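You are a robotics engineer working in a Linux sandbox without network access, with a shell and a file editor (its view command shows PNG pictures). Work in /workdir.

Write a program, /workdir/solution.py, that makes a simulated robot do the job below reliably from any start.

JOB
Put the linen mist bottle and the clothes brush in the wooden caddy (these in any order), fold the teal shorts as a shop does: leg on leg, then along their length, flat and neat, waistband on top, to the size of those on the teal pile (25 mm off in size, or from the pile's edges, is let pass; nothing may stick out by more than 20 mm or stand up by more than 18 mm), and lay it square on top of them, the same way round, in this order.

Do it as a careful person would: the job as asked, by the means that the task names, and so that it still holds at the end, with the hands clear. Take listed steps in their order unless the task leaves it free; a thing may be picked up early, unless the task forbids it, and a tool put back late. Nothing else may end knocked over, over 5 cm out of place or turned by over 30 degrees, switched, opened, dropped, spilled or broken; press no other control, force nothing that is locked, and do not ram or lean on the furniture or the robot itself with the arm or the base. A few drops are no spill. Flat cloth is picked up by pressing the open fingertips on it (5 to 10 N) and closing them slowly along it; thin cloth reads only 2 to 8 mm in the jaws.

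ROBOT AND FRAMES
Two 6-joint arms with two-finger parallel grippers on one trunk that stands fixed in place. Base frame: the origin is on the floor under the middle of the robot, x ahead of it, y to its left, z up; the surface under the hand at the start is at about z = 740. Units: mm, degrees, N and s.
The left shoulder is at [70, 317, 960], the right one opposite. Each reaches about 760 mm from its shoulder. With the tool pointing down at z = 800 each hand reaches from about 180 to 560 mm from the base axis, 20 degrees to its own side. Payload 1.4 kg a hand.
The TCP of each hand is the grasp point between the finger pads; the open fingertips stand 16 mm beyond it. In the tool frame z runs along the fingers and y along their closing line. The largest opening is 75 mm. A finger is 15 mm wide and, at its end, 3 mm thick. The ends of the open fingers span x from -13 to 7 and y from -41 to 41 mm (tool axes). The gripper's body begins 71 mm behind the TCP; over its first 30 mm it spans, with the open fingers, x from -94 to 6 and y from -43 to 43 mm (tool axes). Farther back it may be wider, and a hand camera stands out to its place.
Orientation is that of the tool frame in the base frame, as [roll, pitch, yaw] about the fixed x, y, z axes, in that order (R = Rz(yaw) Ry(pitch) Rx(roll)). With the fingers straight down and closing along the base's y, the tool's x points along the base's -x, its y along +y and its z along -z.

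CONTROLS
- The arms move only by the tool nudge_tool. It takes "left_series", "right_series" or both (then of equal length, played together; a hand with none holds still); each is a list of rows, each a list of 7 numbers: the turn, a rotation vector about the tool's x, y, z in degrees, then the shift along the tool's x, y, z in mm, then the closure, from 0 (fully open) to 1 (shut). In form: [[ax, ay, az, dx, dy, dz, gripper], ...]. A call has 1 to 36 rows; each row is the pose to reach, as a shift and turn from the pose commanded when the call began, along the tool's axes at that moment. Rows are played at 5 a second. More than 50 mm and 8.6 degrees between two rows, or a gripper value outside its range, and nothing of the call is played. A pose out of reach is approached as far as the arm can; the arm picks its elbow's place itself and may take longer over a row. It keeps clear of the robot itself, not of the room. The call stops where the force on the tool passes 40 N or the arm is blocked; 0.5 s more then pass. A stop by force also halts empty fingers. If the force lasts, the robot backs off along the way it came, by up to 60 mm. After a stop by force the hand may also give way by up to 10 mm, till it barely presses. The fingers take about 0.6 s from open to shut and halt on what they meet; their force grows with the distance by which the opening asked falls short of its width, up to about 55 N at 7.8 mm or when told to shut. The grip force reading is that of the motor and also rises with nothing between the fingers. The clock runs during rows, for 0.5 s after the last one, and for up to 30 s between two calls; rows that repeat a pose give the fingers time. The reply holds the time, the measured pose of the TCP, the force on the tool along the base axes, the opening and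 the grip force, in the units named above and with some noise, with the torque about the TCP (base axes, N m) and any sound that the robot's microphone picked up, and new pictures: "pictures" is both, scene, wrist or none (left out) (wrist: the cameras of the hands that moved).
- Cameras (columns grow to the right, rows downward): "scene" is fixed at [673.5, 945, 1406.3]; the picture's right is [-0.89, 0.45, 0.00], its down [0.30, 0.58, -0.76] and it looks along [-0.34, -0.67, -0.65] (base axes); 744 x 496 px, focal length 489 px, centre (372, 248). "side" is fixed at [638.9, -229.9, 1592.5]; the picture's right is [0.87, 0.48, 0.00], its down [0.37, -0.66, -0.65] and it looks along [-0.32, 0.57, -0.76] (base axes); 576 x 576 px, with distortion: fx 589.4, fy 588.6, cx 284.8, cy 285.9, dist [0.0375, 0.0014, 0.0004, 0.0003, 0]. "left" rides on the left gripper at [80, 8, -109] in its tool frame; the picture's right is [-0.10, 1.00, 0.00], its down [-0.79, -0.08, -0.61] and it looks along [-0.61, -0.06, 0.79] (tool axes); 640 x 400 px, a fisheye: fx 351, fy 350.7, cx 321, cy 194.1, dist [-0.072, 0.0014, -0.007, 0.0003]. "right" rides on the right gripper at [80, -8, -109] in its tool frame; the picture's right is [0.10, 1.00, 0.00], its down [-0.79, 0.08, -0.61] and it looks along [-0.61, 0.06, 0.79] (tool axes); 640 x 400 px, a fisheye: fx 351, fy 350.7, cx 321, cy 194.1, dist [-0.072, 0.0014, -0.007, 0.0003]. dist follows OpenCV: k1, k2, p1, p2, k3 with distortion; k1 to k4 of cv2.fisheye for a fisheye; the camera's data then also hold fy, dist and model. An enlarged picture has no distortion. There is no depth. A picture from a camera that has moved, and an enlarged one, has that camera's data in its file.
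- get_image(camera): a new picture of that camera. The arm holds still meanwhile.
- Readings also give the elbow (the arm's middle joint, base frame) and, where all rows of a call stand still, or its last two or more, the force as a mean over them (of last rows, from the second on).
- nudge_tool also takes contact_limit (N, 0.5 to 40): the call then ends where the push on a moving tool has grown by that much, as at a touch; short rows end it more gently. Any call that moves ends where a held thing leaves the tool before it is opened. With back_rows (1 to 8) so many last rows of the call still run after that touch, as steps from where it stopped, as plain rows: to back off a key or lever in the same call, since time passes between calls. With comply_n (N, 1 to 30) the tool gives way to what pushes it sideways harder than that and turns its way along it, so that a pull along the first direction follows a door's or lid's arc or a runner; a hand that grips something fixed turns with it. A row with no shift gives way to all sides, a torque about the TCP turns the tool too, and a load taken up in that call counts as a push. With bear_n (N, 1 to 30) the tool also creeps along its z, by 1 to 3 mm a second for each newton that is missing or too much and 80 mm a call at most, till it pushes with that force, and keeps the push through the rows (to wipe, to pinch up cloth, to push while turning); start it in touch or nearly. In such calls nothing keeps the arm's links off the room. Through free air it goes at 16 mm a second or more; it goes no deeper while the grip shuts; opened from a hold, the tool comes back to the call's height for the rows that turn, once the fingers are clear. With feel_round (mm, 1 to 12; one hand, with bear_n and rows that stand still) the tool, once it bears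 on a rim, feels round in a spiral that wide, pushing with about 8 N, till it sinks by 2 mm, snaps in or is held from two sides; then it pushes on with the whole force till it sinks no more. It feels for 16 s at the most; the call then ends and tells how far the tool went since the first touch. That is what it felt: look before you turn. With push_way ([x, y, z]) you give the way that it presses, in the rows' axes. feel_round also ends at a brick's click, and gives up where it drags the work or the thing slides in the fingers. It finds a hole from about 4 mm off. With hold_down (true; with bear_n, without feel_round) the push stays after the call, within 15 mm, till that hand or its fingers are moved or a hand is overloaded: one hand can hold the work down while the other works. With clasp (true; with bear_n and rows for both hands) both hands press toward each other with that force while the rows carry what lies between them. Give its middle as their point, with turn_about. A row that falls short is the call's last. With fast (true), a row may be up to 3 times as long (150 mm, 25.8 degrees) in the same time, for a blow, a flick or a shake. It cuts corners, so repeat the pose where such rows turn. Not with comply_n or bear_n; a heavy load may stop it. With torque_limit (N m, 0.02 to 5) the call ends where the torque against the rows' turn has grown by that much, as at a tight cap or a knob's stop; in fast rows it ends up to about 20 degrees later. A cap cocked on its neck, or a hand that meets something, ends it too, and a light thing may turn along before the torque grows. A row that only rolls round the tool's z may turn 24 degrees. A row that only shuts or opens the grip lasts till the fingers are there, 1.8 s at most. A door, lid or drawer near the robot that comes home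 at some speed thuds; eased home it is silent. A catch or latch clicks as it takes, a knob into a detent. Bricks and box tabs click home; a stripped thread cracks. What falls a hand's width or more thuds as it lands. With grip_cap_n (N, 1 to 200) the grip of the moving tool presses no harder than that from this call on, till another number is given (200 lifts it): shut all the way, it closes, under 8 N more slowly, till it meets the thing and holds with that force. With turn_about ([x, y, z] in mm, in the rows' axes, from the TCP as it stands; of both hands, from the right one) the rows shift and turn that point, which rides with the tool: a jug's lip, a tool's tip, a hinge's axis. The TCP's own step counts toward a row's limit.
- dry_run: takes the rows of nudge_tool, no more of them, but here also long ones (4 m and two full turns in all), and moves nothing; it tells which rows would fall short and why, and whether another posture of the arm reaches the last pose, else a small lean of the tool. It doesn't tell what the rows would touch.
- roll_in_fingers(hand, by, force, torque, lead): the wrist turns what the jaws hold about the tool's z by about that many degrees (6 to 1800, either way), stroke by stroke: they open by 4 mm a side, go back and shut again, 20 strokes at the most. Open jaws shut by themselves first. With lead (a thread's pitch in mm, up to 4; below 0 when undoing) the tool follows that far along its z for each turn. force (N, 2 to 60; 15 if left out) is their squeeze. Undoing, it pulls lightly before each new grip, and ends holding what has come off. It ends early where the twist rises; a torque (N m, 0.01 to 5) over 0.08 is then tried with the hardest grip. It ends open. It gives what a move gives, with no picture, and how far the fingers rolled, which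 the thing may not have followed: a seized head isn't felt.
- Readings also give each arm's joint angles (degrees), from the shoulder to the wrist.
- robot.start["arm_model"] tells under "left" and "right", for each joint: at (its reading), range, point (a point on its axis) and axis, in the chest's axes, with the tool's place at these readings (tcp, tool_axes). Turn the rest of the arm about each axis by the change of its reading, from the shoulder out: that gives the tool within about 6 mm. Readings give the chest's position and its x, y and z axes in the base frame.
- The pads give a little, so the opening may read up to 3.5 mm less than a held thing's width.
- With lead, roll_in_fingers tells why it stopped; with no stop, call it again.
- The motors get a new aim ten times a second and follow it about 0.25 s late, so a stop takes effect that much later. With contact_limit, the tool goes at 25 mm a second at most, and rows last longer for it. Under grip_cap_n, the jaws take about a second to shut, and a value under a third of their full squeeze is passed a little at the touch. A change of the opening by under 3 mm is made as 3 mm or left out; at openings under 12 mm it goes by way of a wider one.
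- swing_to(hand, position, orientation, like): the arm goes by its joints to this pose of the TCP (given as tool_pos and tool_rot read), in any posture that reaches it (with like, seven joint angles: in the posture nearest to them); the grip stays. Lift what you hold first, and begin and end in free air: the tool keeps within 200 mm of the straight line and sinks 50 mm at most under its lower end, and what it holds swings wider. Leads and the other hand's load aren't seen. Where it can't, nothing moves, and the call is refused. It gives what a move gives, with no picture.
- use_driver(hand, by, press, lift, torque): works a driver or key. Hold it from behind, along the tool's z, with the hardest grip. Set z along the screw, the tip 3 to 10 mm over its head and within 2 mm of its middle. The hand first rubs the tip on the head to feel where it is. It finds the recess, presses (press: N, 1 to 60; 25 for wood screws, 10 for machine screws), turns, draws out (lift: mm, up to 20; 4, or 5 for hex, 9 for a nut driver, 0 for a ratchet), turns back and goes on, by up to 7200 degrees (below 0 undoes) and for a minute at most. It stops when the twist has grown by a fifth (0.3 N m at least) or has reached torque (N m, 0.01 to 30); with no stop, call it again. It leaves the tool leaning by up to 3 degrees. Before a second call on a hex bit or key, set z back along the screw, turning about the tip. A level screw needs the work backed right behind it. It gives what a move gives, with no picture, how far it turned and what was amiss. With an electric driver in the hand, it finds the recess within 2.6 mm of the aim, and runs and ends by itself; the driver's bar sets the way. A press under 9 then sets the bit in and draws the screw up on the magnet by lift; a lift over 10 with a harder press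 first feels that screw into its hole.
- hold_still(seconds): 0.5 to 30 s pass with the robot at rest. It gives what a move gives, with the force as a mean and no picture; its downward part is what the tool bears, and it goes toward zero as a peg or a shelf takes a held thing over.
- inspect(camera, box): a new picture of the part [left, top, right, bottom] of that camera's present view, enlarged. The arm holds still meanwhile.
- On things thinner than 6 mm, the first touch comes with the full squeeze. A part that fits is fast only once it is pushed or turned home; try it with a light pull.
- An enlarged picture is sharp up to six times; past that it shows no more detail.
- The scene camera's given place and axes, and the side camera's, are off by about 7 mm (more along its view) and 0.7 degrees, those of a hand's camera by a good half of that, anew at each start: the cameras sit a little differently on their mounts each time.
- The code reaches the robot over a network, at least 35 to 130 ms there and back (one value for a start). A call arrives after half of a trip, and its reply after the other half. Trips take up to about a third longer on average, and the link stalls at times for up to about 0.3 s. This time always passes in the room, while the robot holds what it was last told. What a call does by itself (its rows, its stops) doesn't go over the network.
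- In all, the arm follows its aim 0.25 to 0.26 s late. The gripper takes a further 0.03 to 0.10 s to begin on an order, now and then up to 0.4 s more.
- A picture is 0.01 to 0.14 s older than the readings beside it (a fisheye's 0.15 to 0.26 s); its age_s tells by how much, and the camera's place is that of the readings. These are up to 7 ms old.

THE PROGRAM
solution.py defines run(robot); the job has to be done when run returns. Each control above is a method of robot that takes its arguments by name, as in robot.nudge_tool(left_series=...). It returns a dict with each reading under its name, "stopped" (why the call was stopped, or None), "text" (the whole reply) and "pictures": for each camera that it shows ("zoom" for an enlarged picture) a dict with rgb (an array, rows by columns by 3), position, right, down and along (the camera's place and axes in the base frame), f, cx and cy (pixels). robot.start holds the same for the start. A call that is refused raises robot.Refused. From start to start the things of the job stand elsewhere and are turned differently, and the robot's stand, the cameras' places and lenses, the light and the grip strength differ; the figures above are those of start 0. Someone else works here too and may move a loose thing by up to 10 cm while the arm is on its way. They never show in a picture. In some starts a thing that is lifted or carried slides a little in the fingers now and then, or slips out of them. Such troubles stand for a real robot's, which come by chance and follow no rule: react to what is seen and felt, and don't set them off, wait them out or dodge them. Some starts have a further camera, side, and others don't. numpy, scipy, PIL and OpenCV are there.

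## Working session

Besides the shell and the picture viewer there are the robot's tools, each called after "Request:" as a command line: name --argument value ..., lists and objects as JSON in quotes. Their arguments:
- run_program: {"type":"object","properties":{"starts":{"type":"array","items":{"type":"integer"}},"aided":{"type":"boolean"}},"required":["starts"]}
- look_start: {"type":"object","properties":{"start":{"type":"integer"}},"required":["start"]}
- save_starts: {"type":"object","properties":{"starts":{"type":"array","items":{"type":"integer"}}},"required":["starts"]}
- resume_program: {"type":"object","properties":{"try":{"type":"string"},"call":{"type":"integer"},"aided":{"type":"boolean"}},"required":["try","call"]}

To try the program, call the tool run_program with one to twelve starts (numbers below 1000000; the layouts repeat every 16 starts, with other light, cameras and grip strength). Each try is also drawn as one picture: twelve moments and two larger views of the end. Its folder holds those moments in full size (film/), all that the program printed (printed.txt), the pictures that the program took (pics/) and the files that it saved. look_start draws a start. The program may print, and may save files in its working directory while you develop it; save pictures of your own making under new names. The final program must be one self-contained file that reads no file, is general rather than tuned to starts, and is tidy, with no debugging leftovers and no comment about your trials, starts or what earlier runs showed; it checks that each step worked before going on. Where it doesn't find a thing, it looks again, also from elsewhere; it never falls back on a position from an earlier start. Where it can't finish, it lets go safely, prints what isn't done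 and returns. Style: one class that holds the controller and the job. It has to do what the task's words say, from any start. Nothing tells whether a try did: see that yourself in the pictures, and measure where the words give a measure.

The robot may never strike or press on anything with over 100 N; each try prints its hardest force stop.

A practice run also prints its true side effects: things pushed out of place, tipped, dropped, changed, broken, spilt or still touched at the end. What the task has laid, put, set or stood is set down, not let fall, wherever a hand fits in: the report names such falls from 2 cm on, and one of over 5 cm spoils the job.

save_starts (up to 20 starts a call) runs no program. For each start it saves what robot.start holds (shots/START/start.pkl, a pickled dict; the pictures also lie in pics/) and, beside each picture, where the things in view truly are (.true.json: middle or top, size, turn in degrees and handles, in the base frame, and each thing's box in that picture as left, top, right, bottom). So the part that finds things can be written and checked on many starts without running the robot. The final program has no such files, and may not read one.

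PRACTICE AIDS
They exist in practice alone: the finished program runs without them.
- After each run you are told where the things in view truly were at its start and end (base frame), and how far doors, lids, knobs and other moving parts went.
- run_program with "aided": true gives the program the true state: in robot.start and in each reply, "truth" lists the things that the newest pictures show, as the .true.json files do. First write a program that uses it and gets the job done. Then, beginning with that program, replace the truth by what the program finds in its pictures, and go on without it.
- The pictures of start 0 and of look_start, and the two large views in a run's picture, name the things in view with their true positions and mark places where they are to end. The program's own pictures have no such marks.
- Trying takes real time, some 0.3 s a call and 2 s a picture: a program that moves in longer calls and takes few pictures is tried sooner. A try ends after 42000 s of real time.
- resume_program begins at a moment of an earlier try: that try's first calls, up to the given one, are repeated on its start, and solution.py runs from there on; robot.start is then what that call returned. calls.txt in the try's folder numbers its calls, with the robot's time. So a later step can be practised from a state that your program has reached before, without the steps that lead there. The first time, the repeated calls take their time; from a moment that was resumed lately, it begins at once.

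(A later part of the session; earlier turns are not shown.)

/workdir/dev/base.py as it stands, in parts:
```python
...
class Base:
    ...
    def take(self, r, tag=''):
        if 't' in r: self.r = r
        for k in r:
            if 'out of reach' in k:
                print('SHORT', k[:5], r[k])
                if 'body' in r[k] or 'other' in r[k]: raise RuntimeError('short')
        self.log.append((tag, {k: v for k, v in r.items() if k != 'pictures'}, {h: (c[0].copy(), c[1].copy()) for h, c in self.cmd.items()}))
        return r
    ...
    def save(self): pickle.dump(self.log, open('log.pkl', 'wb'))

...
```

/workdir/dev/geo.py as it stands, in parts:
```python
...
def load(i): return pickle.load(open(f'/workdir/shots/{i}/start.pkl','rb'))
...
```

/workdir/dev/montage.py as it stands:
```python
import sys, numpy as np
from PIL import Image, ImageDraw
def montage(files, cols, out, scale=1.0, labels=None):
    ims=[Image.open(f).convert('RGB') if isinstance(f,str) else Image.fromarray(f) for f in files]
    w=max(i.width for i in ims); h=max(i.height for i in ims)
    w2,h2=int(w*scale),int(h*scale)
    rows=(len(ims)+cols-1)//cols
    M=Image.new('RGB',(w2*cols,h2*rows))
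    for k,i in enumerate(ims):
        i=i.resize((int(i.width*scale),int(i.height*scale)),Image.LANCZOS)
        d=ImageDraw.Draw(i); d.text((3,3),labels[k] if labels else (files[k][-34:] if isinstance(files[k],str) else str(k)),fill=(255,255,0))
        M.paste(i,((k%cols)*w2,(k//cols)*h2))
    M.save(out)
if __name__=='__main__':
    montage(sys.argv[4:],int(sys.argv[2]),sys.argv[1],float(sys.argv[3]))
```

View /workdir/dev/m1.png

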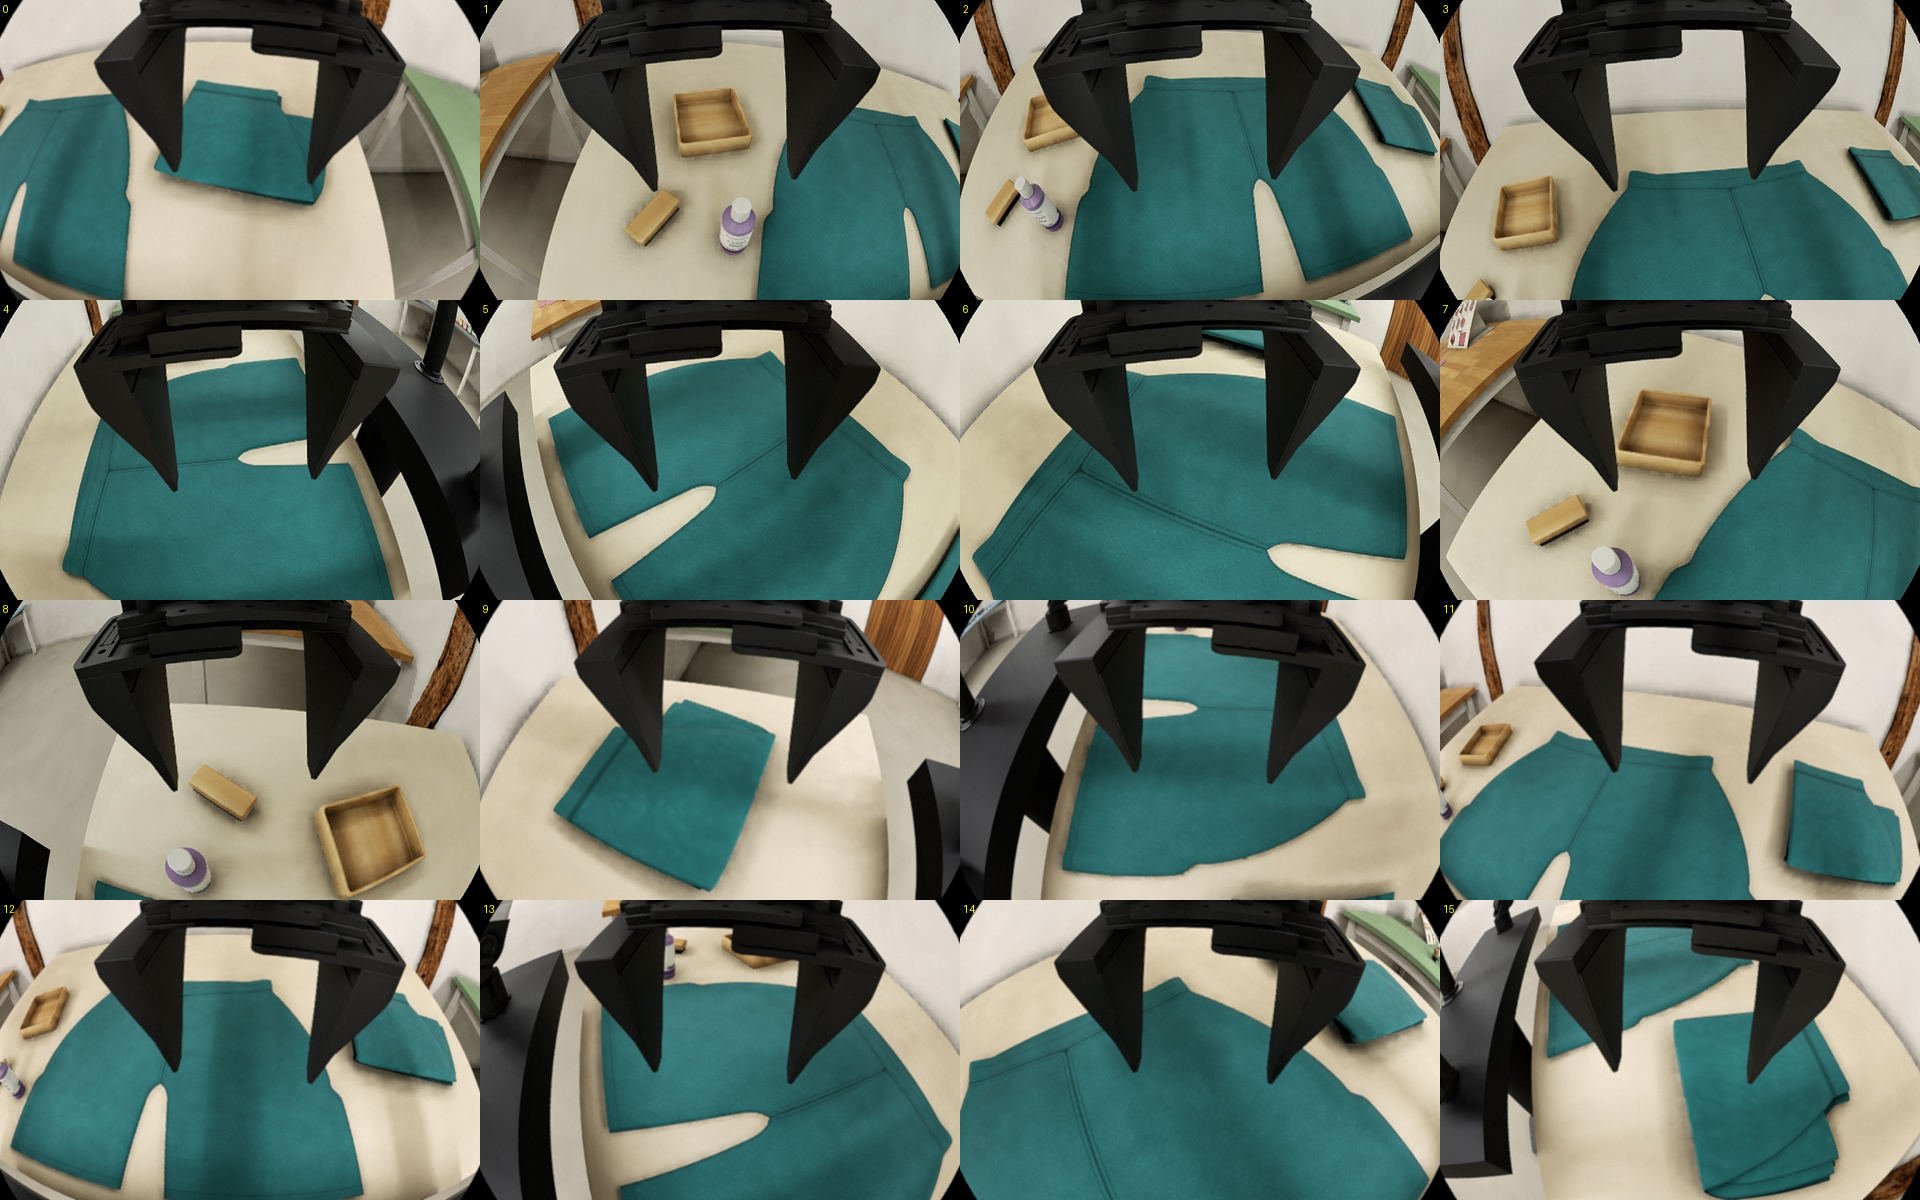

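```bash
mkdir -p /workdir/src; cd /workdir/src; cat > a_head.py <<'E'
"""Put the bottle and the brush in the caddy, fold the teal shorts and lay them on the teal pile.

Units are mm, degrees and N, in the base frame. A hand's pose is the place of its fingertips
and its tool axes, corrected by a calibration that the program makes from its own pictures.
"""
import cv2
import numpy as np
from scipy import ndimage
from scipy.spatial import cKDTree
from scipy.spatial.transform import Rotation

LEFT, RIGHT = HANDS = ("left", "right")
UP = np.array([0.0, 0.0, 1.0])
TABLE = 740.0
CLOTH = TABLE + 4       # height of the edge of cloth that lies flat
TIP = 16.0              # from the grasp point to the fingertips
OPENING = 75.0
JOINTS = [0, 1, 3, 4, 5, 6]

# An arm's calibration: six joint offsets, the sag of shoulder, elbow and wrist per N m of
# weight, and the turn and shift of the hand camera on its mount.
USUAL = np.r_[np.zeros(6), 0.0, 0.0, 1.15, np.zeros(6)]
SPREAD = np.r_[[2.0] * 6, 0.1, 0.15, 0.3, [0.4] * 3, [3.0] * 3]


def way(azimuth):
    """The level unit vector at an azimuth."""
    return np.array([np.cos(np.radians(azimuth)), np.sin(np.radians(azimuth)), 0.0])


def azimuth(vector):
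    return np.degrees(np.arctan2(vector[1], vector[0]))


def turn(vector):
    """The rotation matrix of a rotation vector."""
    return cv2.Rodrigues(np.radians(np.asarray(vector, float)))[0]


def turn_vector(matrix):
    return Rotation.from_matrix(matrix).as_rotvec(degrees=True)


def pointing(yaw=0.0, ahead=0.0, aside=0.0):
    """Tool axes with the fingers down and the camera looking along yaw; the fingers then lean
    to their left by aside and are swung forward by ahead."""
    return turn(yaw * UP) @ turn([0, -ahead, 0]) @ turn([aside, 0, 0]) @ np.diag([-1.0, 1.0, -1.0])


def at_height(point, z):
    return np.array([point[0], point[1], z], float)


class Unfinished(Exception):
    """A step of the job could not be done."""


E
cat > b_arm.py <<'E'
class Job:
    def __init__(self, robot):
        self.robot = robot
        self.reading = robot.start
        self.arms = {hand: self.read_model(robot.start, hand) for hand in HANDS}
        self.calibration = {hand: USUAL.copy() for hand in HANDS}
        self.grip = {hand: 0.0 for hand in HANDS}
        self.aim = {hand: self.read_pose(hand) for hand in HANDS}

    # ---- the arms' geometry ----

    @staticmethod
    def read_model(start, hand):
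        model = start["arm_model"][hand]
        chest, axes = np.array(start["chest position"]), np.array(start["chest axes"])
        spin = np.array(model["axis"])[JOINTS] @ axes
        return {"at": np.array(model["at"])[JOINTS], "range": np.array(model["range"])[JOINTS],
                "points": np.array(model["point"])[JOINTS] @ axes + chest,
                "axes": spin / np.linalg.norm(spin, axis=1, keepdims=True),
                "tcp": np.array(model["tcp"]) @ axes + chest,
                "tool": Rotation.from_matrix((np.array(model["tool_axes"]) @ axes).T).as_matrix()}

    def forward(self, hand, joints):
        """Fingertips, tool axes, joint axes and joint points for these joint angles."""
        arm = self.arms[hand]
        frame, shift, axes, points = np.eye(3), np.zeros(3), [], []
        for axis, point, angle in zip(arm["axes"], arm["points"], joints - arm["at"]):
            axes.append(frame @ axis)
            points.append(frame @ point + shift)
            step = turn(axis * angle)
            shift = frame @ (point - step @ point) + shift
            frame = frame @ step
        tool = frame @ arm["tool"]
        return frame @ arm["tcp"] + shift + TIP * tool[:, 2], tool, np.array(axes), np.array(points)

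    def solve(self, hand, tip, tool, elbow):
        """Joint angles that put the fingertips at tip, with the axes as near to tool as the
        joints allow and the elbow bent by at least that much; and by how far they miss."""
        arm = self.arms[hand]
        low, high = arm["range"][:, 0] + 7, arm["range"][:, 1] - 7
        low[2] = elbow
        joints = np.array([azimuth(tip - arm["points"][0]) * arm["axes"][0, 2], 50, 70, 50, 90, 0])
        lever, aim = 120.0, np.array(tip, float)
        for count in range(60):
            now, axes, spins, points = self.forward(hand, joints)
            settled = count >= 12
            aim += 0.7 * settled * (tip - now)
            error = np.r_[aim - now, lever * cv2.Rodrigues(tool @ axes.T)[0].ravel()]
            slope = np.vstack([np.cross(spins, now - points).T, lever * spins.T])
            damping = (0.3 if settled else 0.05) * lever ** 2 * np.eye(6)
            free = np.ones(6, bool)
            for _ in range(3):
                part = slope * free
                step = np.degrees(np.linalg.solve(part.T @ part + damping, part.T @ error))
                free &= ~((joints <= low) & (step < 0) | (joints >= high) & (step > 0))
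            if np.abs(step).max() < 0.02 and np.linalg.norm(tip - now) < 0.2:
                break
            joints = np.clip(joints + step * min(1, 25 / (np.abs(step).max() + 1e-9)), low, high)
        return joints, np.linalg.norm(tip - self.forward(hand, joints)[0])

    def posture(self, hand, tip, tool):
        """As solve; the arm is stretched out only where it has to be."""
        joints, miss = self.solve(hand, tip, tool, 36)
        if miss > 1 or self.forward(hand, joints)[1][2, 2] > -0.45:
            joints, miss = self.solve(hand, tip, tool, 22)
        return joints, miss

    def corrected(self, hand, joints, tip, tool, calibration, sense=1):
        """The true pose for a pose as read; with sense -1 the other way round."""
        tip0, tool0, axes, points = self.forward(hand, joints)
        torque = np.zeros(6)
        for middle, mass, borne in (((points[1] + points[2]) / 2, 1.5, 2),
                                    ((points[2] + points[3]) / 2, 1.2, 3),
                                    ((points[4] + tip0) / 2, 1.3, 6)):
            torque[:borne] += (axes * np.cross(middle - points, -9.81e-3 * mass * UP)).sum(1)[:borne]
        slack = calibration[:6] + np.r_[0, calibration[6:9], calibration[8], 0] * torque
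        tip1, tool1 = self.forward(hand, joints + sense * slack)[:2]
        return tip + tip1 - tip0, tool1 @ tool0.T @ tool

    def read_joints(self, hand):
        return np.array(self.reading[hand + "_joint angles"])[JOINTS]

    def read_pose(self, hand):
        tool = Rotation.from_euler("xyz", self.reading[hand + "_tool_rot"], degrees=True).as_matrix()
        return np.array(self.reading[hand + "_tool_pos"]) + TIP * tool[:, 2], tool

    def pose(self, hand):
        return self.corrected(hand, self.read_joints(hand), *self.read_pose(hand),
                              self.calibration[hand])

E
cat > d_see.py <<'E'
    # ---- the hand cameras ----

    def view(self, hand):
        """A new picture of a hand's camera, with the readings that place it."""
        self.take(self.robot.get_image(camera=hand))
        view = dict(self.reading["pictures"][hand])
        view.update(hand=hand, joints=self.read_joints(hand), read=self.read_pose(hand))
        return view

    def camera(self, view, calibration=None):
        """The true place of a view's camera and its axes (right, down, along) as columns."""
        if calibration is None:
            calibration = self.calibration[view["hand"]]
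        tip0, tool0 = view["read"]
        tip, tool = self.corrected(view["hand"], view["joints"], tip0, tool0, calibration)
        place = tip + tool @ (tool0.T @ (view["position"] - tip0) + calibration[12:15])
        axes = np.column_stack([view["right"], view["down"], view["along"]])
        return place, tool @ turn(calibration[9:12]) @ tool0.T @ axes

    @staticmethod
    def stretch(view, angle):
        """The fisheye's radius in the picture over the angle from its axis."""
        return np.polyval([*view["dist"][::-1], 1], angle ** 2)

    def rays(self, view, pixels):
        """Directions of pixels (column, row) in the camera's axes."""
        flat = (pixels + 0.5 - [view["cx"], view["cy"]]) / [view["f"], view["fy"]]
        angle = radius = np.maximum(np.linalg.norm(flat, axis=1), 1e-9)
        for _ in range(8):
            angle = radius / self.stretch(view, angle)
        return np.column_stack([flat * (np.sin(angle) / radius)[:, None], np.cos(angle)])

    def project(self, view, points):
        """Pixels of points; those far outside the picture are put at (-1000, -1000)."""
        place, axes = self.camera(view)
        local = (points - place) @ axes
        radius = np.maximum(np.hypot(local[..., 0], local[..., 1]), 1e-9)
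        angle = np.arctan2(radius, local[..., 2])
        flat = local[..., :2] * (angle * self.stretch(view, angle) / radius)[..., None]
        pixels = flat * [view["f"], view["fy"]] + [view["cx"] - 0.5, view["cy"] - 0.5]
        return np.where(angle[..., None] < 1.0, pixels, -1000).astype(np.float32)

    @staticmethod
    def onto(place, rays, z):
        """Where rays from a place meet the level z."""
        return place + rays * ((z - place[2]) / np.minimum(rays[:, 2], -1e-3))[:, None]

    @staticmethod
    def colours(view):
        """The smoothed picture, its teal pixels and its dark ones (the robot, deep shade)."""
        if "colours" not in view:
            rgb = cv2.GaussianBlur(view["rgb"].astype(np.float32), (0, 0), 0.8)
            red, green, blue = np.moveaxis(rgb, -1, 0)
            teal = (np.minimum(green, 1.2 * blue) - red) / (green + red + 20) > 0.15
            teal = ndimage.binary_opening(teal)
            view["colours"] = rgb, teal, ~teal & (rgb.max(-1) < 85)
        return view["colours"]

    def outline(self, view):
        """Rays to points where teal cloth meets the bright table, and to points just beside
        them along that edge."""
        rgb, teal, _ = self.colours(view)
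        contours = cv2.findContours(teal.astype(np.uint8), cv2.RETR_LIST, cv2.CHAIN_APPROX_NONE)[0]
        pixels, tangents = [np.empty((0, 2))], [np.empty((0, 2))]
        for contour in (c[:, 0].astype(float) for c in contours if len(c) > 60):
            smooth = ndimage.gaussian_filter1d(contour, 3, axis=0, mode="wrap")
            along = np.roll(smooth, -1, 0) - np.roll(smooth, 1, 0)
            pixels.append(contour[::3])
            tangents.append((along / (np.linalg.norm(along, axis=1, keepdims=True) + 1e-9))[::3])
        pixels, tangents = np.vstack(pixels), np.vstack(tangents)
        normals = tangents[:, ::-1] * [-1, 1]
        steps = np.arange(-3, 4.1, 0.5)
        across = pixels[:, None] + steps[:, None] * normals[:, None]
        red = ndimage.map_coordinates(rgb[..., 0], [across[..., 1], across[..., 0]], order=1, cval=np.nan)
        rise = red[:, -1] - red[:, 0]
        good = rise > 50
        share = np.clip((red[good] - red[good, :1]) / rise[good, None], 0, 1)
        pixels = pixels[good] + normals[good] * (steps[-1] + 0.25 - 0.5 * share.sum(1))[:, None]
        return self.rays(view, pixels), self.rays(view, pixels + tangents[good])

    def calibrate(self, views):
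        """Correct both arms so that all their views show the flat cloth's edges in one place.
        Returns by how much the views still disagree."""
        edges = [self.outline(view) for view in views]
        usual, spread = np.tile(USUAL, 2), np.tile(SPREAD, 2)
        for reach in (90, 60, 45, 30, 20, 14, 10, 7, 5, 5, 5):
            traces = [self.trace(view, *edge) for view, edge in zip(views, edges)]
            owner = np.concatenate([np.full(len(t[0]), k) for k, t in enumerate(traces)])
            points, normals, slopes, noise = (np.concatenate(part) for part in zip(*traces))
            keys = np.column_stack([points, 1.5 * reach * normals])
            rows, misses, weights = [], [], []
            for k in np.unique(owner):
                own = np.flatnonzero(owner == k)
                distance, nearest = cKDTree(keys[own]).query(keys, distance_upper_bound=reach + 2)
                a = np.flatnonzero(np.isfinite(distance) & (owner != k))
                b = own[nearest[a]]
                normal = (normals[a] + normals[b]) / 2
                miss = ((points[a] - points[b]) * normal).sum(1)
                rows.append(np.einsum("ni,nij->nj", normal, slopes[a] - slopes[b]))
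                misses.append(miss)
                weights.append(1 / (noise[a] ** 2 + noise[b] ** 2) / (1 + (3 * miss / reach) ** 2))
            rows, misses, weights = np.vstack(rows), np.concatenate(misses), np.concatenate(weights)
            weights *= 0.02 * (5 / reach)
            now = np.concatenate([self.calibration[hand] for hand in HANDS])
            now -= np.linalg.solve(rows.T @ (rows * weights[:, None]) + np.diag(spread ** -2.0),
                                   rows.T @ (weights * misses) + (now - usual) / spread ** 2)
            self.calibration = dict(zip(HANDS, np.split(now, 2)))
        return np.median(np.abs(misses))

    def trace(self, view, rays, beside):
        """An outline on the table: its points, their normals, how the points move with the
        calibration of both arms, and how sure they are."""
        calibration = self.calibration[view["hand"]]

        def cast(directions, change=0.0):
            place, axes = self.camera(view, calibration + change)
            return self.onto(place, directions @ axes.T, CLOTH)[:, :2]

        down = -(rays @ self.camera(view)[1].T)[:, 2]
        rays, beside, down = rays[down > 0.5], beside[down > 0.5], down[down > 0.5]
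        points = cast(rays)
        normals = (cast(beside) - points)[:, ::-1] * [-1, 1]
        slopes = np.zeros((len(points), 2, 2 * len(USUAL)))
        for k, change in enumerate(0.05 * np.eye(len(USUAL))):
            slopes[:, :, k + len(USUAL) * HANDS.index(view["hand"])] = (cast(rays, change) - points) / 0.05
        return points, normals / np.linalg.norm(normals, axis=1, keepdims=True), slopes, 0.7 / down ** 2

E
cat > /workdir/dev/off.py <<'E'
import pickle, sys, time, numpy as np, types
def build(*parts):
    m=types.ModuleType('sol'); exec(''.join(open('/workdir/src/'+p).read() for p in parts), m.__dict__); return m
def offline(m,s,run='030'):
    V,am,chest=pickle.load(open(f'/workdir/runs/{run}_start{s}/views.pkl','rb'))
    st=pickle.load(open(f'/workdir/shots/{s%16}/start.pkl','rb')); st['arm_model']=am; st['chest position']=chest
    j=m.Job(types.SimpleNamespace(start=st)); views=[]
    for h,q,pos,rot,p in V:
        if h=='scene': continue
        T=m.Rotation.from_euler('xyz',rot,degrees=True).as_matrix()
        views.append(dict(p,hand=h,joints=q,read=(np.array(pos)+16*T[:,2],T)))
    return j,views
np.set_printoptions(suppress=True,linewidth=200)
E
cd /workdir/dev; cat > t2.py <<'E'
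from off import *
import cv2
from montage import montage
m=build('a_head.py','b_arm.py','d_see.py'); M=np.load('outline.npy'); ims=[]
for s in (0,1,2,3,5,9,13,14):
    j,V=offline(m,s); t=time.time(); use=[V[i] for i in (1,2,3,4,5,6,10,11,12,13,14)]
    e=j.calibrate(use); print(s,round(e,2),round(time.time()-t,1),'s')
    for h in m.HANDS: print('   ',h[0],j.calibration[h].round(2))
    im=np.zeros((620,760,3),'u1')
    for P in M: im[int(770-P[0]),int(480-P[1])]=255
    for k,v in enumerate(use):
        for P in j.trace(v,*j.outline(v))[0]:
            if 150<P[0]<770 and -280<P[1]<480: im[int(770-P[0]),int(480-P[1])]=(255,80,80) if v['hand']=='left' else (60,255,60)
    ims.append(im)
montage(ims,3,'m1.png',.85,['']*8)
E
python3 t2.py
```

```text
0 0.67 1.1 s
    l [-0.07 -0.77  1.03 -0.15 -2.66 -1.99  0.07 -0.11  0.7  -0.05 -0.15 -0.04 -0.81  3.1   0.74]
    r [-0.11 -0.    0.61  1.7   1.66  4.84  0.04 -0.08  0.79 -0.02  0.21  0.09  4.89  2.06 -3.76]
1 0.8 1.1 s
    l [-0.66 -1.64  0.54  1.96  1.44 -1.19  0.09  0.02  1.2  -0.26  0.31  0.    0.43  1.54 -2.16]
    r [ 1.49 -0.45 -0.3  -1.59 -0.92 -0.03  0.07 -0.04  1.13 -0.08 -0.24 -0.06  5.55  1.14 -2.69]
2 0.77 1.1 s
    l [-2.29 -0.56  0.8   5.45  1.3  -0.03  0.07 -0.03  1.11 -0.2  -0.08 -0.02 -1.13  0.39 -2.48]
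    r [ 3.45 -0.15 -0.13 -2.83 -0.42  0.08 -0.07  0.05  1.11 -0.19 -0.21  0.12  1.83 -3.17  0.71]
3 0.88 1.1 s
    l [ 2.94 -0.12  1.41 -2.2  -0.55  0.66  0.07 -0.37  0.9   0.14  0.19  0.07  0.67 -1.89 -0.51]
    r [-2.89 -2.21  1.64  3.39 -1.01  0.92  0.18 -0.06  1.1  -0.18 -0.05 -0.01  6.3   0.84 -2.81]
5 0.75 1.1 s
    l [ 0.36 -1.   -0.07  1.35 -1.05 -2.9   0.07 -0.11  1.35  0.22  0.19  0.05  8.61  2.39 -2.26]
    r [ 0.14 -0.69  0.11 -0.22 -0.32  0.15  0.08  0.09  1.67 -0.33 -0.01  0.07  5.19 -1.87 -3.41]
9 0.73 1.1 s
    l [ 2.15 -1.05  1.5  -3.23 -2.67  1.25  0.08 -0.15  0.63 -0.25  0.21  0.   -2.85 -1.68  0.3 ]
    r [-2.41 -1.91  2.35  2.87  1.73  1.7   0.1  -0.04  0.87 -0.29 -0.16  0.15  6.87 -2.5  -1.74]
13 0.83 1.0 s
    l [-1.1   0.29  0.34  1.06  0.28 -0.21  0.03 -0.1   0.72 -0.03  0.46 -0.1  -9.46  2.26 -0.27]
    r [ 0.99 -1.04 -0.59 -1.81 -2.12 -3.79  0.13 -0.03  1.38 -0.39  0.34 -0.27  4.54  2.36 -3.39]
14 0.64 1.1 s
    l [-1.26 -1.29  2.68  3.32  1.1   2.68  0.12 -0.14  0.97 -0.44  0.11 -0.19 -3.1   2.07 -0.6 ]
    r [ 1.99 -0.99 -0.24 -0.04 -1.09 -5.92  0.1   0.05  1.37 -0.27  0.39 -0.21  7.28 -1.21 -3.28]
```

View /workdir/dev/m1.png

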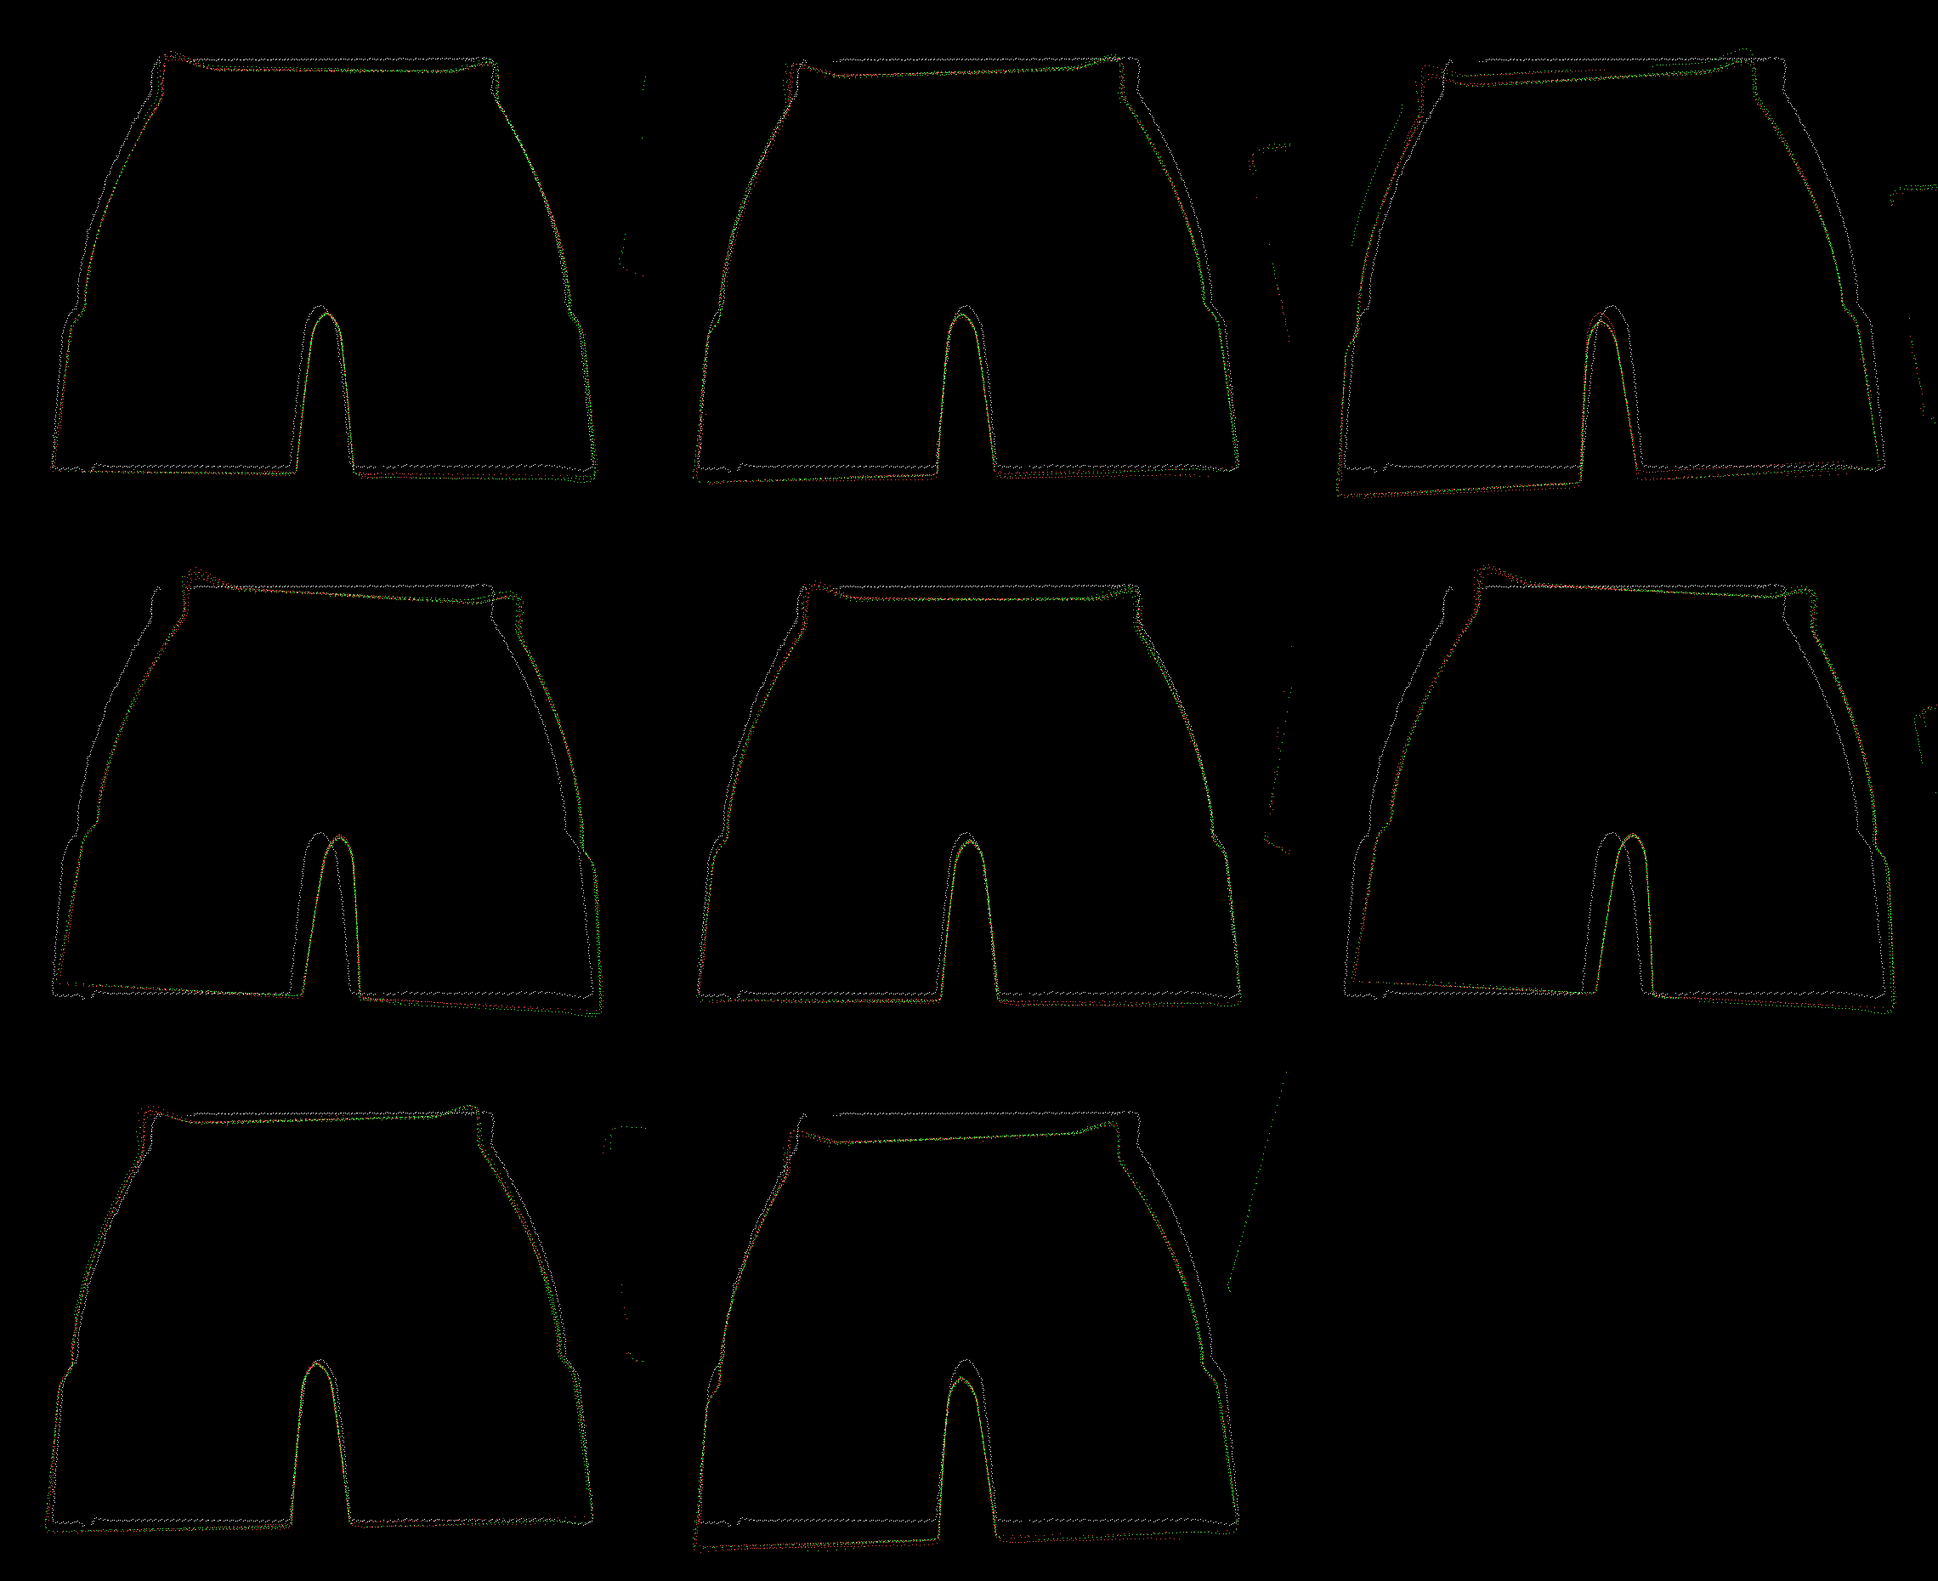

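```bash
cd /workdir/dev; cat > t3.py <<'E'
from off import *
import cv2
from scipy.optimize import least_squares
from scipy.spatial import cKDTree
m=build('a_head.py','b_arm.py','d_see.py')
# reference outline: start 13 fused, moved rigidly onto the true hem corners
j,V=offline(m,13); use=[V[i] for i in (1,2,3,4,5,6,10,11,12,13,14)]; j.calibrate(use)
T=[j.trace(v,*j.outline(v)) for v in use]; P=np.vstack([t[0] for t in T]); N=np.vstack([t[1] for t in T]); w=np.concatenate([t[3] for t in T])
k=(w<1.6)&(P[:,0]<690-0*P[:,1])|((P[:,1]>0)&(P[:,1]<200)&(w<2)); k&=(P[:,1]>-225)&(P[:,0]<720); P=P[k]; N=N[k]
hem=P[(N[:,0]<-.97)|(N[:,0]>.97)]; hem=hem[hem[:,0]<250]; c=np.polyfit(hem[:,1],hem[:,0],1); a=np.arctan(c[0]); R=np.array([[np.cos(a),-np.sin(a)],[np.sin(a),np.cos(a)]])
P=P@R.T; N=N@R.T; hem=hem@R.T; P[:,0]+=220-hem[:,0].mean(); ins=P[(abs(P[:,1]-100)<60)&(P[:,0]>240)&(P[:,0]<350)]; mid=ins[:,1].mean(); P[:,1]+=100-(ins[ins[:,1]>mid,1].mean()+ins[ins[:,1]<mid,1].mean())/2
print('ext',P.min(0),P.max(0)); 
P=np.vstack([P,P*[1,-1]+[0,200]]); N=np.vstack([N,N*[1,-1]]); t=cKDTree(np.c_[P,N*8]); nb=t.query_ball_point(np.c_[P,N*8],5)
N2=np.array([N[b].mean(0) for b in nb]); N2/=np.linalg.norm(N2,axis=1,keepdims=True); P2=np.array([p+n*((P[b]-p)@n).mean() for p,n,b in zip(P,N2,nb)])
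np.save('ref.npy',np.c_[P2,N2]); P,N=P2,N2
res={}
for s in (0,1,2,3,5,9,13,14):
    j,V=offline(m,s); use=[V[i] for i in (1,2,3,4,5,6,10,11,12,13,14)]; j.calibrate(use)
    for i in (1,2,3,4,5,6,10,11,12,13,14):
        v=V[i]; rays,_=j.outline(v); o,A=j.camera(v); d=-(rays@A.T)[:,2]; tr=j.trace(v,*j.outline(v)); rays=rays[d>.5]; x=np.zeros(6)
        def cast(x): return j.onto(o+x[3:],rays@(m.turn(x[:3])@A).T,744)[:,:2]
        for sc in (40,25,15,8,5,4):
            dd,b=cKDTree(np.c_[P,N*sc]).query(np.c_[cast(x),tr[1]*sc]); g=dd<sc+2
            r=least_squares(lambda x: np.r_[((cast(x)-P[b])*N[b]).sum(1)*g/tr[3],x*.01],x,loss='soft_l1',f_scale=1); x=r.x
        res[s,i]=(v['hand'],v['joints'],v['read'],np.array(v['position']),np.column_stack([v['right'],v['down'],v['along']]),o+x[3:],m.turn(x[:3])@A,r.jac.T@r.jac)
        if s in(3,2): print(s,i,v['hand'][0],v['joints'].round(),'rot',m.turn_vector(res[s,i][6]@res[s,i][4].T).round(1),'tool',(v['read'][1].T@m.turn_vector(res[s,i][6]@res[s,i][4].T)).round(1),'dcam',(res[s,i][5]-res[s,i][3]).round(1),'dtip',(res[s,i][5]+res[s,i][6]@res[s,i][4].T@(v['read'][0]-res[s,i][3])-v['read'][0]).round(1),np.sqrt(np.mean(r.fun**2)).round(2),g.sum())
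pickle.dump(res,open('campose.pkl','wb'))
E
python3 t3.py
```

```text
ext [ 215.87085458 -220.00765508] [699.24904399 419.83654507]
2 1 l [-32.  14.  86.  80.  90. -22.] rot [-1.9  5.6 -1.2] tool [0.9 5.8 1.2] dcam [18.7 -3.7 16. ] dtip [ 6.2 -9.5  8.6] 0.41 201
2 2 l [ 15.  -2. 102.  79.  90.  15.] rot [ 3.   5.1 -0.7] tool [-3.   5.1  0.7] dcam [13.5  5.6 14.3] dtip [ 2.1 11.4  7.6] 0.69 366
2 3 l [12. 12. 82. 70. 93. 12.] rot [ 2.8  5.9 -0.4] tool [-2.6  5.9  1.1] dcam [10.1  3.6 10.4] dtip [-0.6  7.9 -0.6] 0.27 189
2 4 l [  8.  20.  82.  78.  90. -81.] rot [ 1.9  6.4 -0.6] tool [6.4 1.9 0.6] dcam [21.1 -1.5  2.8] dtip [6.5 2.7 1.8] 0.37 236
2 5 l [37. 29. 75. 75. 90. 97.] rot [ 5.4  4.6 -0.8] tool [-6.7 -2.3  0.8] dcam [15.   8.  -1.6] dtip [ 6.1 19.   1.6] 0.41 307
2 6 l [ 27.  53.  51.  76.  90. -33.] rot [ 3.7  5.  -0.7] tool [2.5 5.8 0.8] dcam [ 7.8  3.6 11.7] dtip [-4.3 11.5  4.7] 0.34 275
2 10 r [ 26.  28.  70.  81.  90. -64.] rot [ 2.3 -2.1 -0.2] tool [ 2.1 -2.3  0.2] dcam [3.9 2.2 2. ] dtip [8.5 7.1 5.2] 0.44 289
2 11 r [36. 20. 72. 74. 96. 24.] rot [ 2.2 -2.   0.5] tool [-1.9 -2.4 -0. ] dcam [-0.2  1.9  1.5] dtip [2.8 6.6 6.4] 0.32 206
2 12 r [46. 20. 77. 80. 90. 46.] rot [ 2.7 -2.4  0.5] tool [-2.7 -2.4 -0.5] dcam [-5.7  1.6 -0.3] dtip [-0.7  7.9  4.1] 0.4 315
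2 13 r [ 56.  54.  39.  81.  90. -14.] rot [ 3.1 -1.2 -0.3] tool [ 0.1 -3.4  0.4] dcam [-2.1  5.9  4.7] dtip [ 0.7 12.  10.3] 0.32 274
2 14 r [33. 62. 35. 81. 90. 63.] rot [ 1.6 -2.2 -0.5] tool [-2.4 -1.1  0.5] dcam [ 4.8  3.3 -0.9] dtip [9.2 5.9 1.4] 0.22 183
3 1 l [-32.  14.  86.  80.  90. -22.] rot [ 0.  -2.   0.7] tool [ 0.3 -2.  -0.7] dcam [-0.2  5.7 -5.5] dtip [ 4.   6.7 -2.5] 0.24 154
3 2 l [ 15.  -2. 103.  79.  90.  15.] rot [-1.3 -2.1  0.5] tool [ 1.3 -2.1 -0.5] dcam [-3.3 -3.4 -3.2] dtip [ 1.3 -5.4  0.1] 0.44 323
3 3 l [12. 12. 82. 71. 93. 12.] rot [-1.4 -1.6  0.5] tool [ 1.3 -1.5 -0.9] dcam [ 1.  -2.5 -2.1] dtip [ 3.7 -3.9  1.1] 0.24 167
3 4 l [  9.  20.  82.  78.  91. -81.] rot [-0.8 -2.   1. ] tool [-1.9 -0.8 -1. ] dcam [-4.9  1.1 -0.7] dtip [ 0.8 -0.7  0.3] 0.37 246
3 5 l [37. 30. 75. 76. 90. 96.] rot [-1.7 -1.5  0.9] tool [ 2.2  0.7 -0.9] dcam [ 2.1 -4.8  2.5] dtip [ 4.3 -7.8  1.8] 0.41 308
3 6 l [ 27.  53.  51.  76.  90. -33.] rot [-1.1 -1.2  1.1] tool [-0.4 -1.6 -1.1] dcam [-6.5 -1.7 -4.8] dtip [-2.6 -3.5 -2.6] 0.31 276
3 10 r [ 26.  28.  70.  81.  90. -64.] rot [-0.7  4.5 -0.8] tool [-4.5  0.7  0.8] dcam [13.4 -9.5  4.3] dtip [  4.7 -10.8   4.2] 0.46 282
3 11 r [36. 21. 72. 74. 96. 25.] rot [-1.5  4.2 -0.1] tool [ 0.7  4.4 -0.1] dcam [ 7.1 -4.7  9.8] dtip [-0.5 -7.6  1.6] 0.3 238
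3 12 r [46. 20. 77. 80. 90. 47.] rot [-2.3  3.  -0.3] tool [2.3 3.  0.3] dcam [ 8.8 -4.2  9.6] dtip [ 2.4 -9.7  5. ] 0.8 334
3 13 r [ 56.  54.  40.  80.  90. -14.] rot [-3.3  3.8 -1. ] tool [-2.4  4.4  1.2] dcam [ 11.7 -12.3   8.7] dtip [  5.3 -19.5   2.1] 0.28 323
3 14 r [33. 61. 36. 81. 90. 63.] rot [-1.8  4.5 -0.9] tool [3.8 3.  0.9] dcam [11.9  0.2  5.8] dtip [ 1.6 -4.8  1.1] 0.31 167
```

```bash
cd /workdir/dev; cat > t4.py <<'E'
from off import *
from scipy.optimize import least_squares
m=build('a_head.py','b_arm.py','d_see.py'); res=pickle.load(open('campose.pkl','rb')); ALL={}
for s in (0,1,2,3,5,9,13,14):
    j,V=offline(m,s)
    for h in m.HANDS:
        K=[k for k in res if k[0]==s and res[k][0]==h]; line=''
        for mode in (0,1):
            pri=np.r_[m.SPREAD*np.r_[[1.5]*6,[2]*3,[1]*6],[1e-3 if mode==0 else 30]*3]
            def err(x,k):
                o,A=j.camera(V[k[1]],x[:15]); return np.r_[m.turn_vector(A@res[k][6].T),o+x[15:]-res[k][5]]
            W={k:np.linalg.cholesky(np.linalg.inv(np.linalg.inv(res[k][7]/8)+np.diag([.1]*3+[.7]*3)**2)).T for k in K}
            x0=np.r_[m.USUAL,0,0,0]
            r=least_squares(lambda x: np.r_[np.concatenate([W[k]@err(x,k) for k in K]),(x-x0)/pri],x0); x=r.x
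            line+=f' chi{2*r.cost:.0f}'
        d=[j.corrected(h,V[k[1]]['joints'],*V[k[1]]['read'],x[:15])[0]+x[15:]-V[k[1]]['read'][0] for k in K]
        print(s,h[0],line,'q',x[:6].round(1),'C',x[6:9].round(2),'cam',x[9:12].round(1),x[12:15].round(1),'W',x[15:].round(),'tip',np.mean(d,0).round()); ALL[s,h]=x
X=np.array(list(ALL.values())); print(X.mean(0).round(2)); print(X.std(0).round(2)); pickle.dump(ALL,open('truecal.pkl','wb'))
E
python3 t4.py
```

```text
0 l  chi27 chi22 q [-0.8  0.1 -0.1 -0.1 -2.5 -2.1] C [ 0.04 -0.04  0.67] cam [-0.  -0.1 -0.1] [-0.8  3.5  0.3] W [3. 1. 2.] tip [ 4. -2.  1.]
0 r  chi45 chi19 q [0.7 0.2 1.3 0.1 1.6 5. ] C [0.03 0.03 0.98] cam [-0.   0.1  0. ] [ 5.7  1.  -0.5] W [12. -2. 11.] tip [ 6. -5.  1.]
1 l  chi118 chi42 q [ 0.7 -0.3 -1.2  2.3  1.7 -1.3] C [0.06 0.12 1.05] cam [-0.2  0.1 -0.1] [ 2.4  3.4 -1.2] W [11. -2.  4.] tip [4. 2. 6.]
1 r  chi27 chi25 q [ 0.1 -0.4 -0.2 -2.2 -0.7  0.2] C [0.06 0.01 1.21] cam [-0.2 -0.2 -0. ] [ 6.  -0.2 -0.2] W [-4. -1.  5.] tip [1. 7. 4.]
2 l  chi404 chi68 q [1.1 0.2 3.2 3.2 1.2 0.3] C [ 0.06 -0.19  1.07] cam [-0.2 -0.2  0. ] [ 0.4 -0.5 -0.5] W [25.  5. 14.] tip [2. 8. 3.]
2 r  chi79 chi63 q [ 0.1  0.4  0.7 -5.  -0.3 -0. ] C [-0.02  0.15  1.2 ] cam [-0.2 -0.4  0.1] [ 2.5 -3.8  0.5] W [-10.  -0.  14.] tip [ 1. 11.  6.]
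3 l  chi60 chi22 q [ 0.2 -0.1  0.3 -1.9 -0.4  1. ] C [ 0.06 -0.22  0.71] cam [0.2 0.2 0. ] [ 1.4 -1.5  0.1] W [-7.  3.  0.] tip [ 3. -2.  1.]
3 r  chi119 chi31 q [ 0.4 -1.2  2.1  1.6 -0.9  1.1] C [0.15 0.04 1.31] cam [-0.2 -0.1 -0. ] [ 6.9  0.3 -0.8] W [24. -2. 12.] tip [ 7. -9.  2.]
5 l  chi57 chi36 q [-0.2 -0.5 -1.5  1.6 -1.  -3.1] C [0.06 0.03 1.11] cam [ 0.2  0.1 -0. ] [ 9.5  2.5 -1.1] W [ 5. -2.  3.] tip [ 3. -1.  9.]
5 r  chi69 chi50 q [ 0.7 -1.6  0.1  0.2 -0.   0.6] C [0.1  0.12 1.46] cam [-0.4 -0.   0.1] [ 5.8 -2.7 -1.4] W [12.  0. -1.] tip [5. 1. 1.]
9 l  chi99 chi19 q [-0.6  0.3 -0.3 -2.5 -2.7  1.5] C [ 0.03 -0.06  0.56] cam [-0.2  0.2  0. ] [-1.7 -1.5  0.4] W [-9.  5.  1.] tip [ 2. -2.  0.]
9 r  chi115 chi38 q [ 0.8 -0.6  1.8  2.3  1.5  1.6] C [0.04 0.07 0.89] cam [-0.4 -0.2  0.1] [ 6.7 -3.5 -1. ] W [24. -1.  8.] tip [  8. -12.   0.]
13 l  chi73 chi30 q [ 0.2  0.2  0.7  0.5  0.3 -0.4] C [ 0.03 -0.06  0.65] cam [ 0.   0.5 -0.1] [-9.4  3.   0.3] W [ 9. -1.  2.] tip [ 5.  0. -2.]
13 r  chi37 chi32 q [-0.4 -1.3 -0.  -2.5 -2.  -3.8] C [0.13 0.04 1.35] cam [-0.4  0.2 -0.2] [ 5.1  2.1 -0.9] W [-5.  1.  4.] tip [0. 8. 3.]
14 l  chi352 chi57 q [ 0.5 -0.9  1.3  3.4  1.3  2.6] C [ 0.12 -0.03  0.79] cam [-0.4  0.2 -0.2] [-3.1  3.4 -0.3] W [24.  1.  2.] tip [ 5.  5. -1.]
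14 r  chi52 chi42 q [ 0.2 -0.9  0.3 -0.9 -0.8 -5.7] C [0.09 0.09 1.28] cam [-0.4  0.3 -0. ] [ 9.1 -2.3 -1.4] W [6. 2. 8.] tip [5. 2. 4.]
[ 0.22 -0.4   0.53  0.01 -0.22 -0.16  0.07  0.01  1.02 -0.17  0.04 -0.02  2.91  0.21 -0.48  7.54  0.5   5.59]
[ 0.5   0.61  1.16  2.3   1.38  2.52  0.04  0.1   0.27  0.2   0.22  0.1   4.83  2.49  0.64 11.92  2.21  4.69]
```

```bash
cd /workdir/dev; cat > t5.py <<'E'
from off import *
from scipy.optimize import least_squares
from scipy import ndimage
m=build('a_head.py','b_arm.py','d_see.py'); ALL=pickle.load(open('truecal.pkl','rb')); E=[]; G=[]
for s in (0,1,2,3,5,9,13,14):
    j,V=offline(m,s)
    for h in m.HANDS:
        x=ALL[s,h]; j.calibration[h]=x[:15]; vs=[v for v in V if v['hand']==h]
        g=np.max([v['rgb'][...,1] for v in vs],0); d=g<75
        out=[]
        for side in (-1,1):
            v=vs[0]; tip,T=j.corrected(h,v['joints'],*v['read'],x[:15]); px=j.project(v,(tip+side*38.5*T[:,1])[None])[0]
            c,r=px.round().astype(int); sub=d[r-30:r+30,c-30:c+30]; rr,cc=np.nonzero(sub); top=rr.min(); uv=np.array([c-30+cc[rr<top+3].mean(),r-30+top-.5])
            o,A=j.camera(v); ray=T.T@(A@j.rays(v,uv[None])[0]); oo=T.T@(o-tip); P=oo+ray*(-oo[2]/ray[2]); out+=list(P[:2])
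        print(s,h[0],np.round(out,1),'cam',x[12:15].round(1))
        e=[]
        for P in [(300,300,800),(400,300,800),(450,300,780),(400,300,950),(350,200,850),(350,300,900),(450,200,800)]:
            P=np.array(P,float)*[1,1 if h=='left' else -1,1]; q=j.solve(h,P,m.pointing(),22)[0]; e.append(j.corrected(h,q,P,m.pointing(),x[:15])[0]+x[15:]-P)
        E.append(e)
E=np.array(E); print(np.c_[E.mean(0),E.std(0)].round(1))
E
python3 t5.py
```

```text
0 l [  5.5 -39.1   5.6  39.9] cam [-0.8  3.5  0.3]
0 r [  8.  -40.4   7.3  38.6] cam [ 5.7  1.  -0.5]
1 l [  9.3 -36.7   9.9  39.2] cam [ 2.4  3.4 -1.2]
1 r [  7.  -40.    7.4  37.9] cam [ 6.  -0.2 -0.2]
2 l [  7.9 -40.3   8.6  36.7] cam [ 0.4 -0.5 -0.5]
2 r [ 10.4 -38.3   9.9  38.6] cam [ 2.5 -3.8  0.5]
3 l [  4.8 -39.9   4.7  40.4] cam [ 1.4 -1.5  0.1]
3 r [ 12.4 -38.4  12.4  37.5] cam [ 6.9  0.3 -0.8]
5 l [ 10.4 -35.7   9.9  39. ] cam [ 9.5  2.5 -1.1]
5 r [  6.8 -38.9   6.   40.8] cam [ 5.8 -2.7 -1.4]
9 l [  3.9 -40.3   4.1  40.2] cam [-1.7 -1.5  0.4]
9 r [  7.3 -39.    7.8  40. ] cam [ 6.7 -3.5 -1. ]
13 l [  4.3 -40.1   4.3  41.2] cam [-9.4  3.   0.3]
13 r [  8.1 -38.7   7.8  39.9] cam [ 5.1  2.1 -0.9]
14 l [  5.6 -39.2   5.8  41.3] cam [-3.1  3.4 -0.3]
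14 r [  8.2 -37.7   8.1  39.5] cam [ 9.1 -2.3 -1.4]
[[3.7 0.9 4.6 4.3 2.1 3.3]
 [3.5 1.  3.3 3.7 1.7 3.1]
 [3.3 1.1 2.5 3.5 1.7 3.1]
 [5.2 1.  3.1 1.7 1.7 2.9]
 [3.6 1.2 3.7 2.6 4.9 2.9]
 [4.5 1.  3.8 2.3 1.8 2.9]
 [3.1 1.3 2.3 2.8 3.5 2.9]]
```

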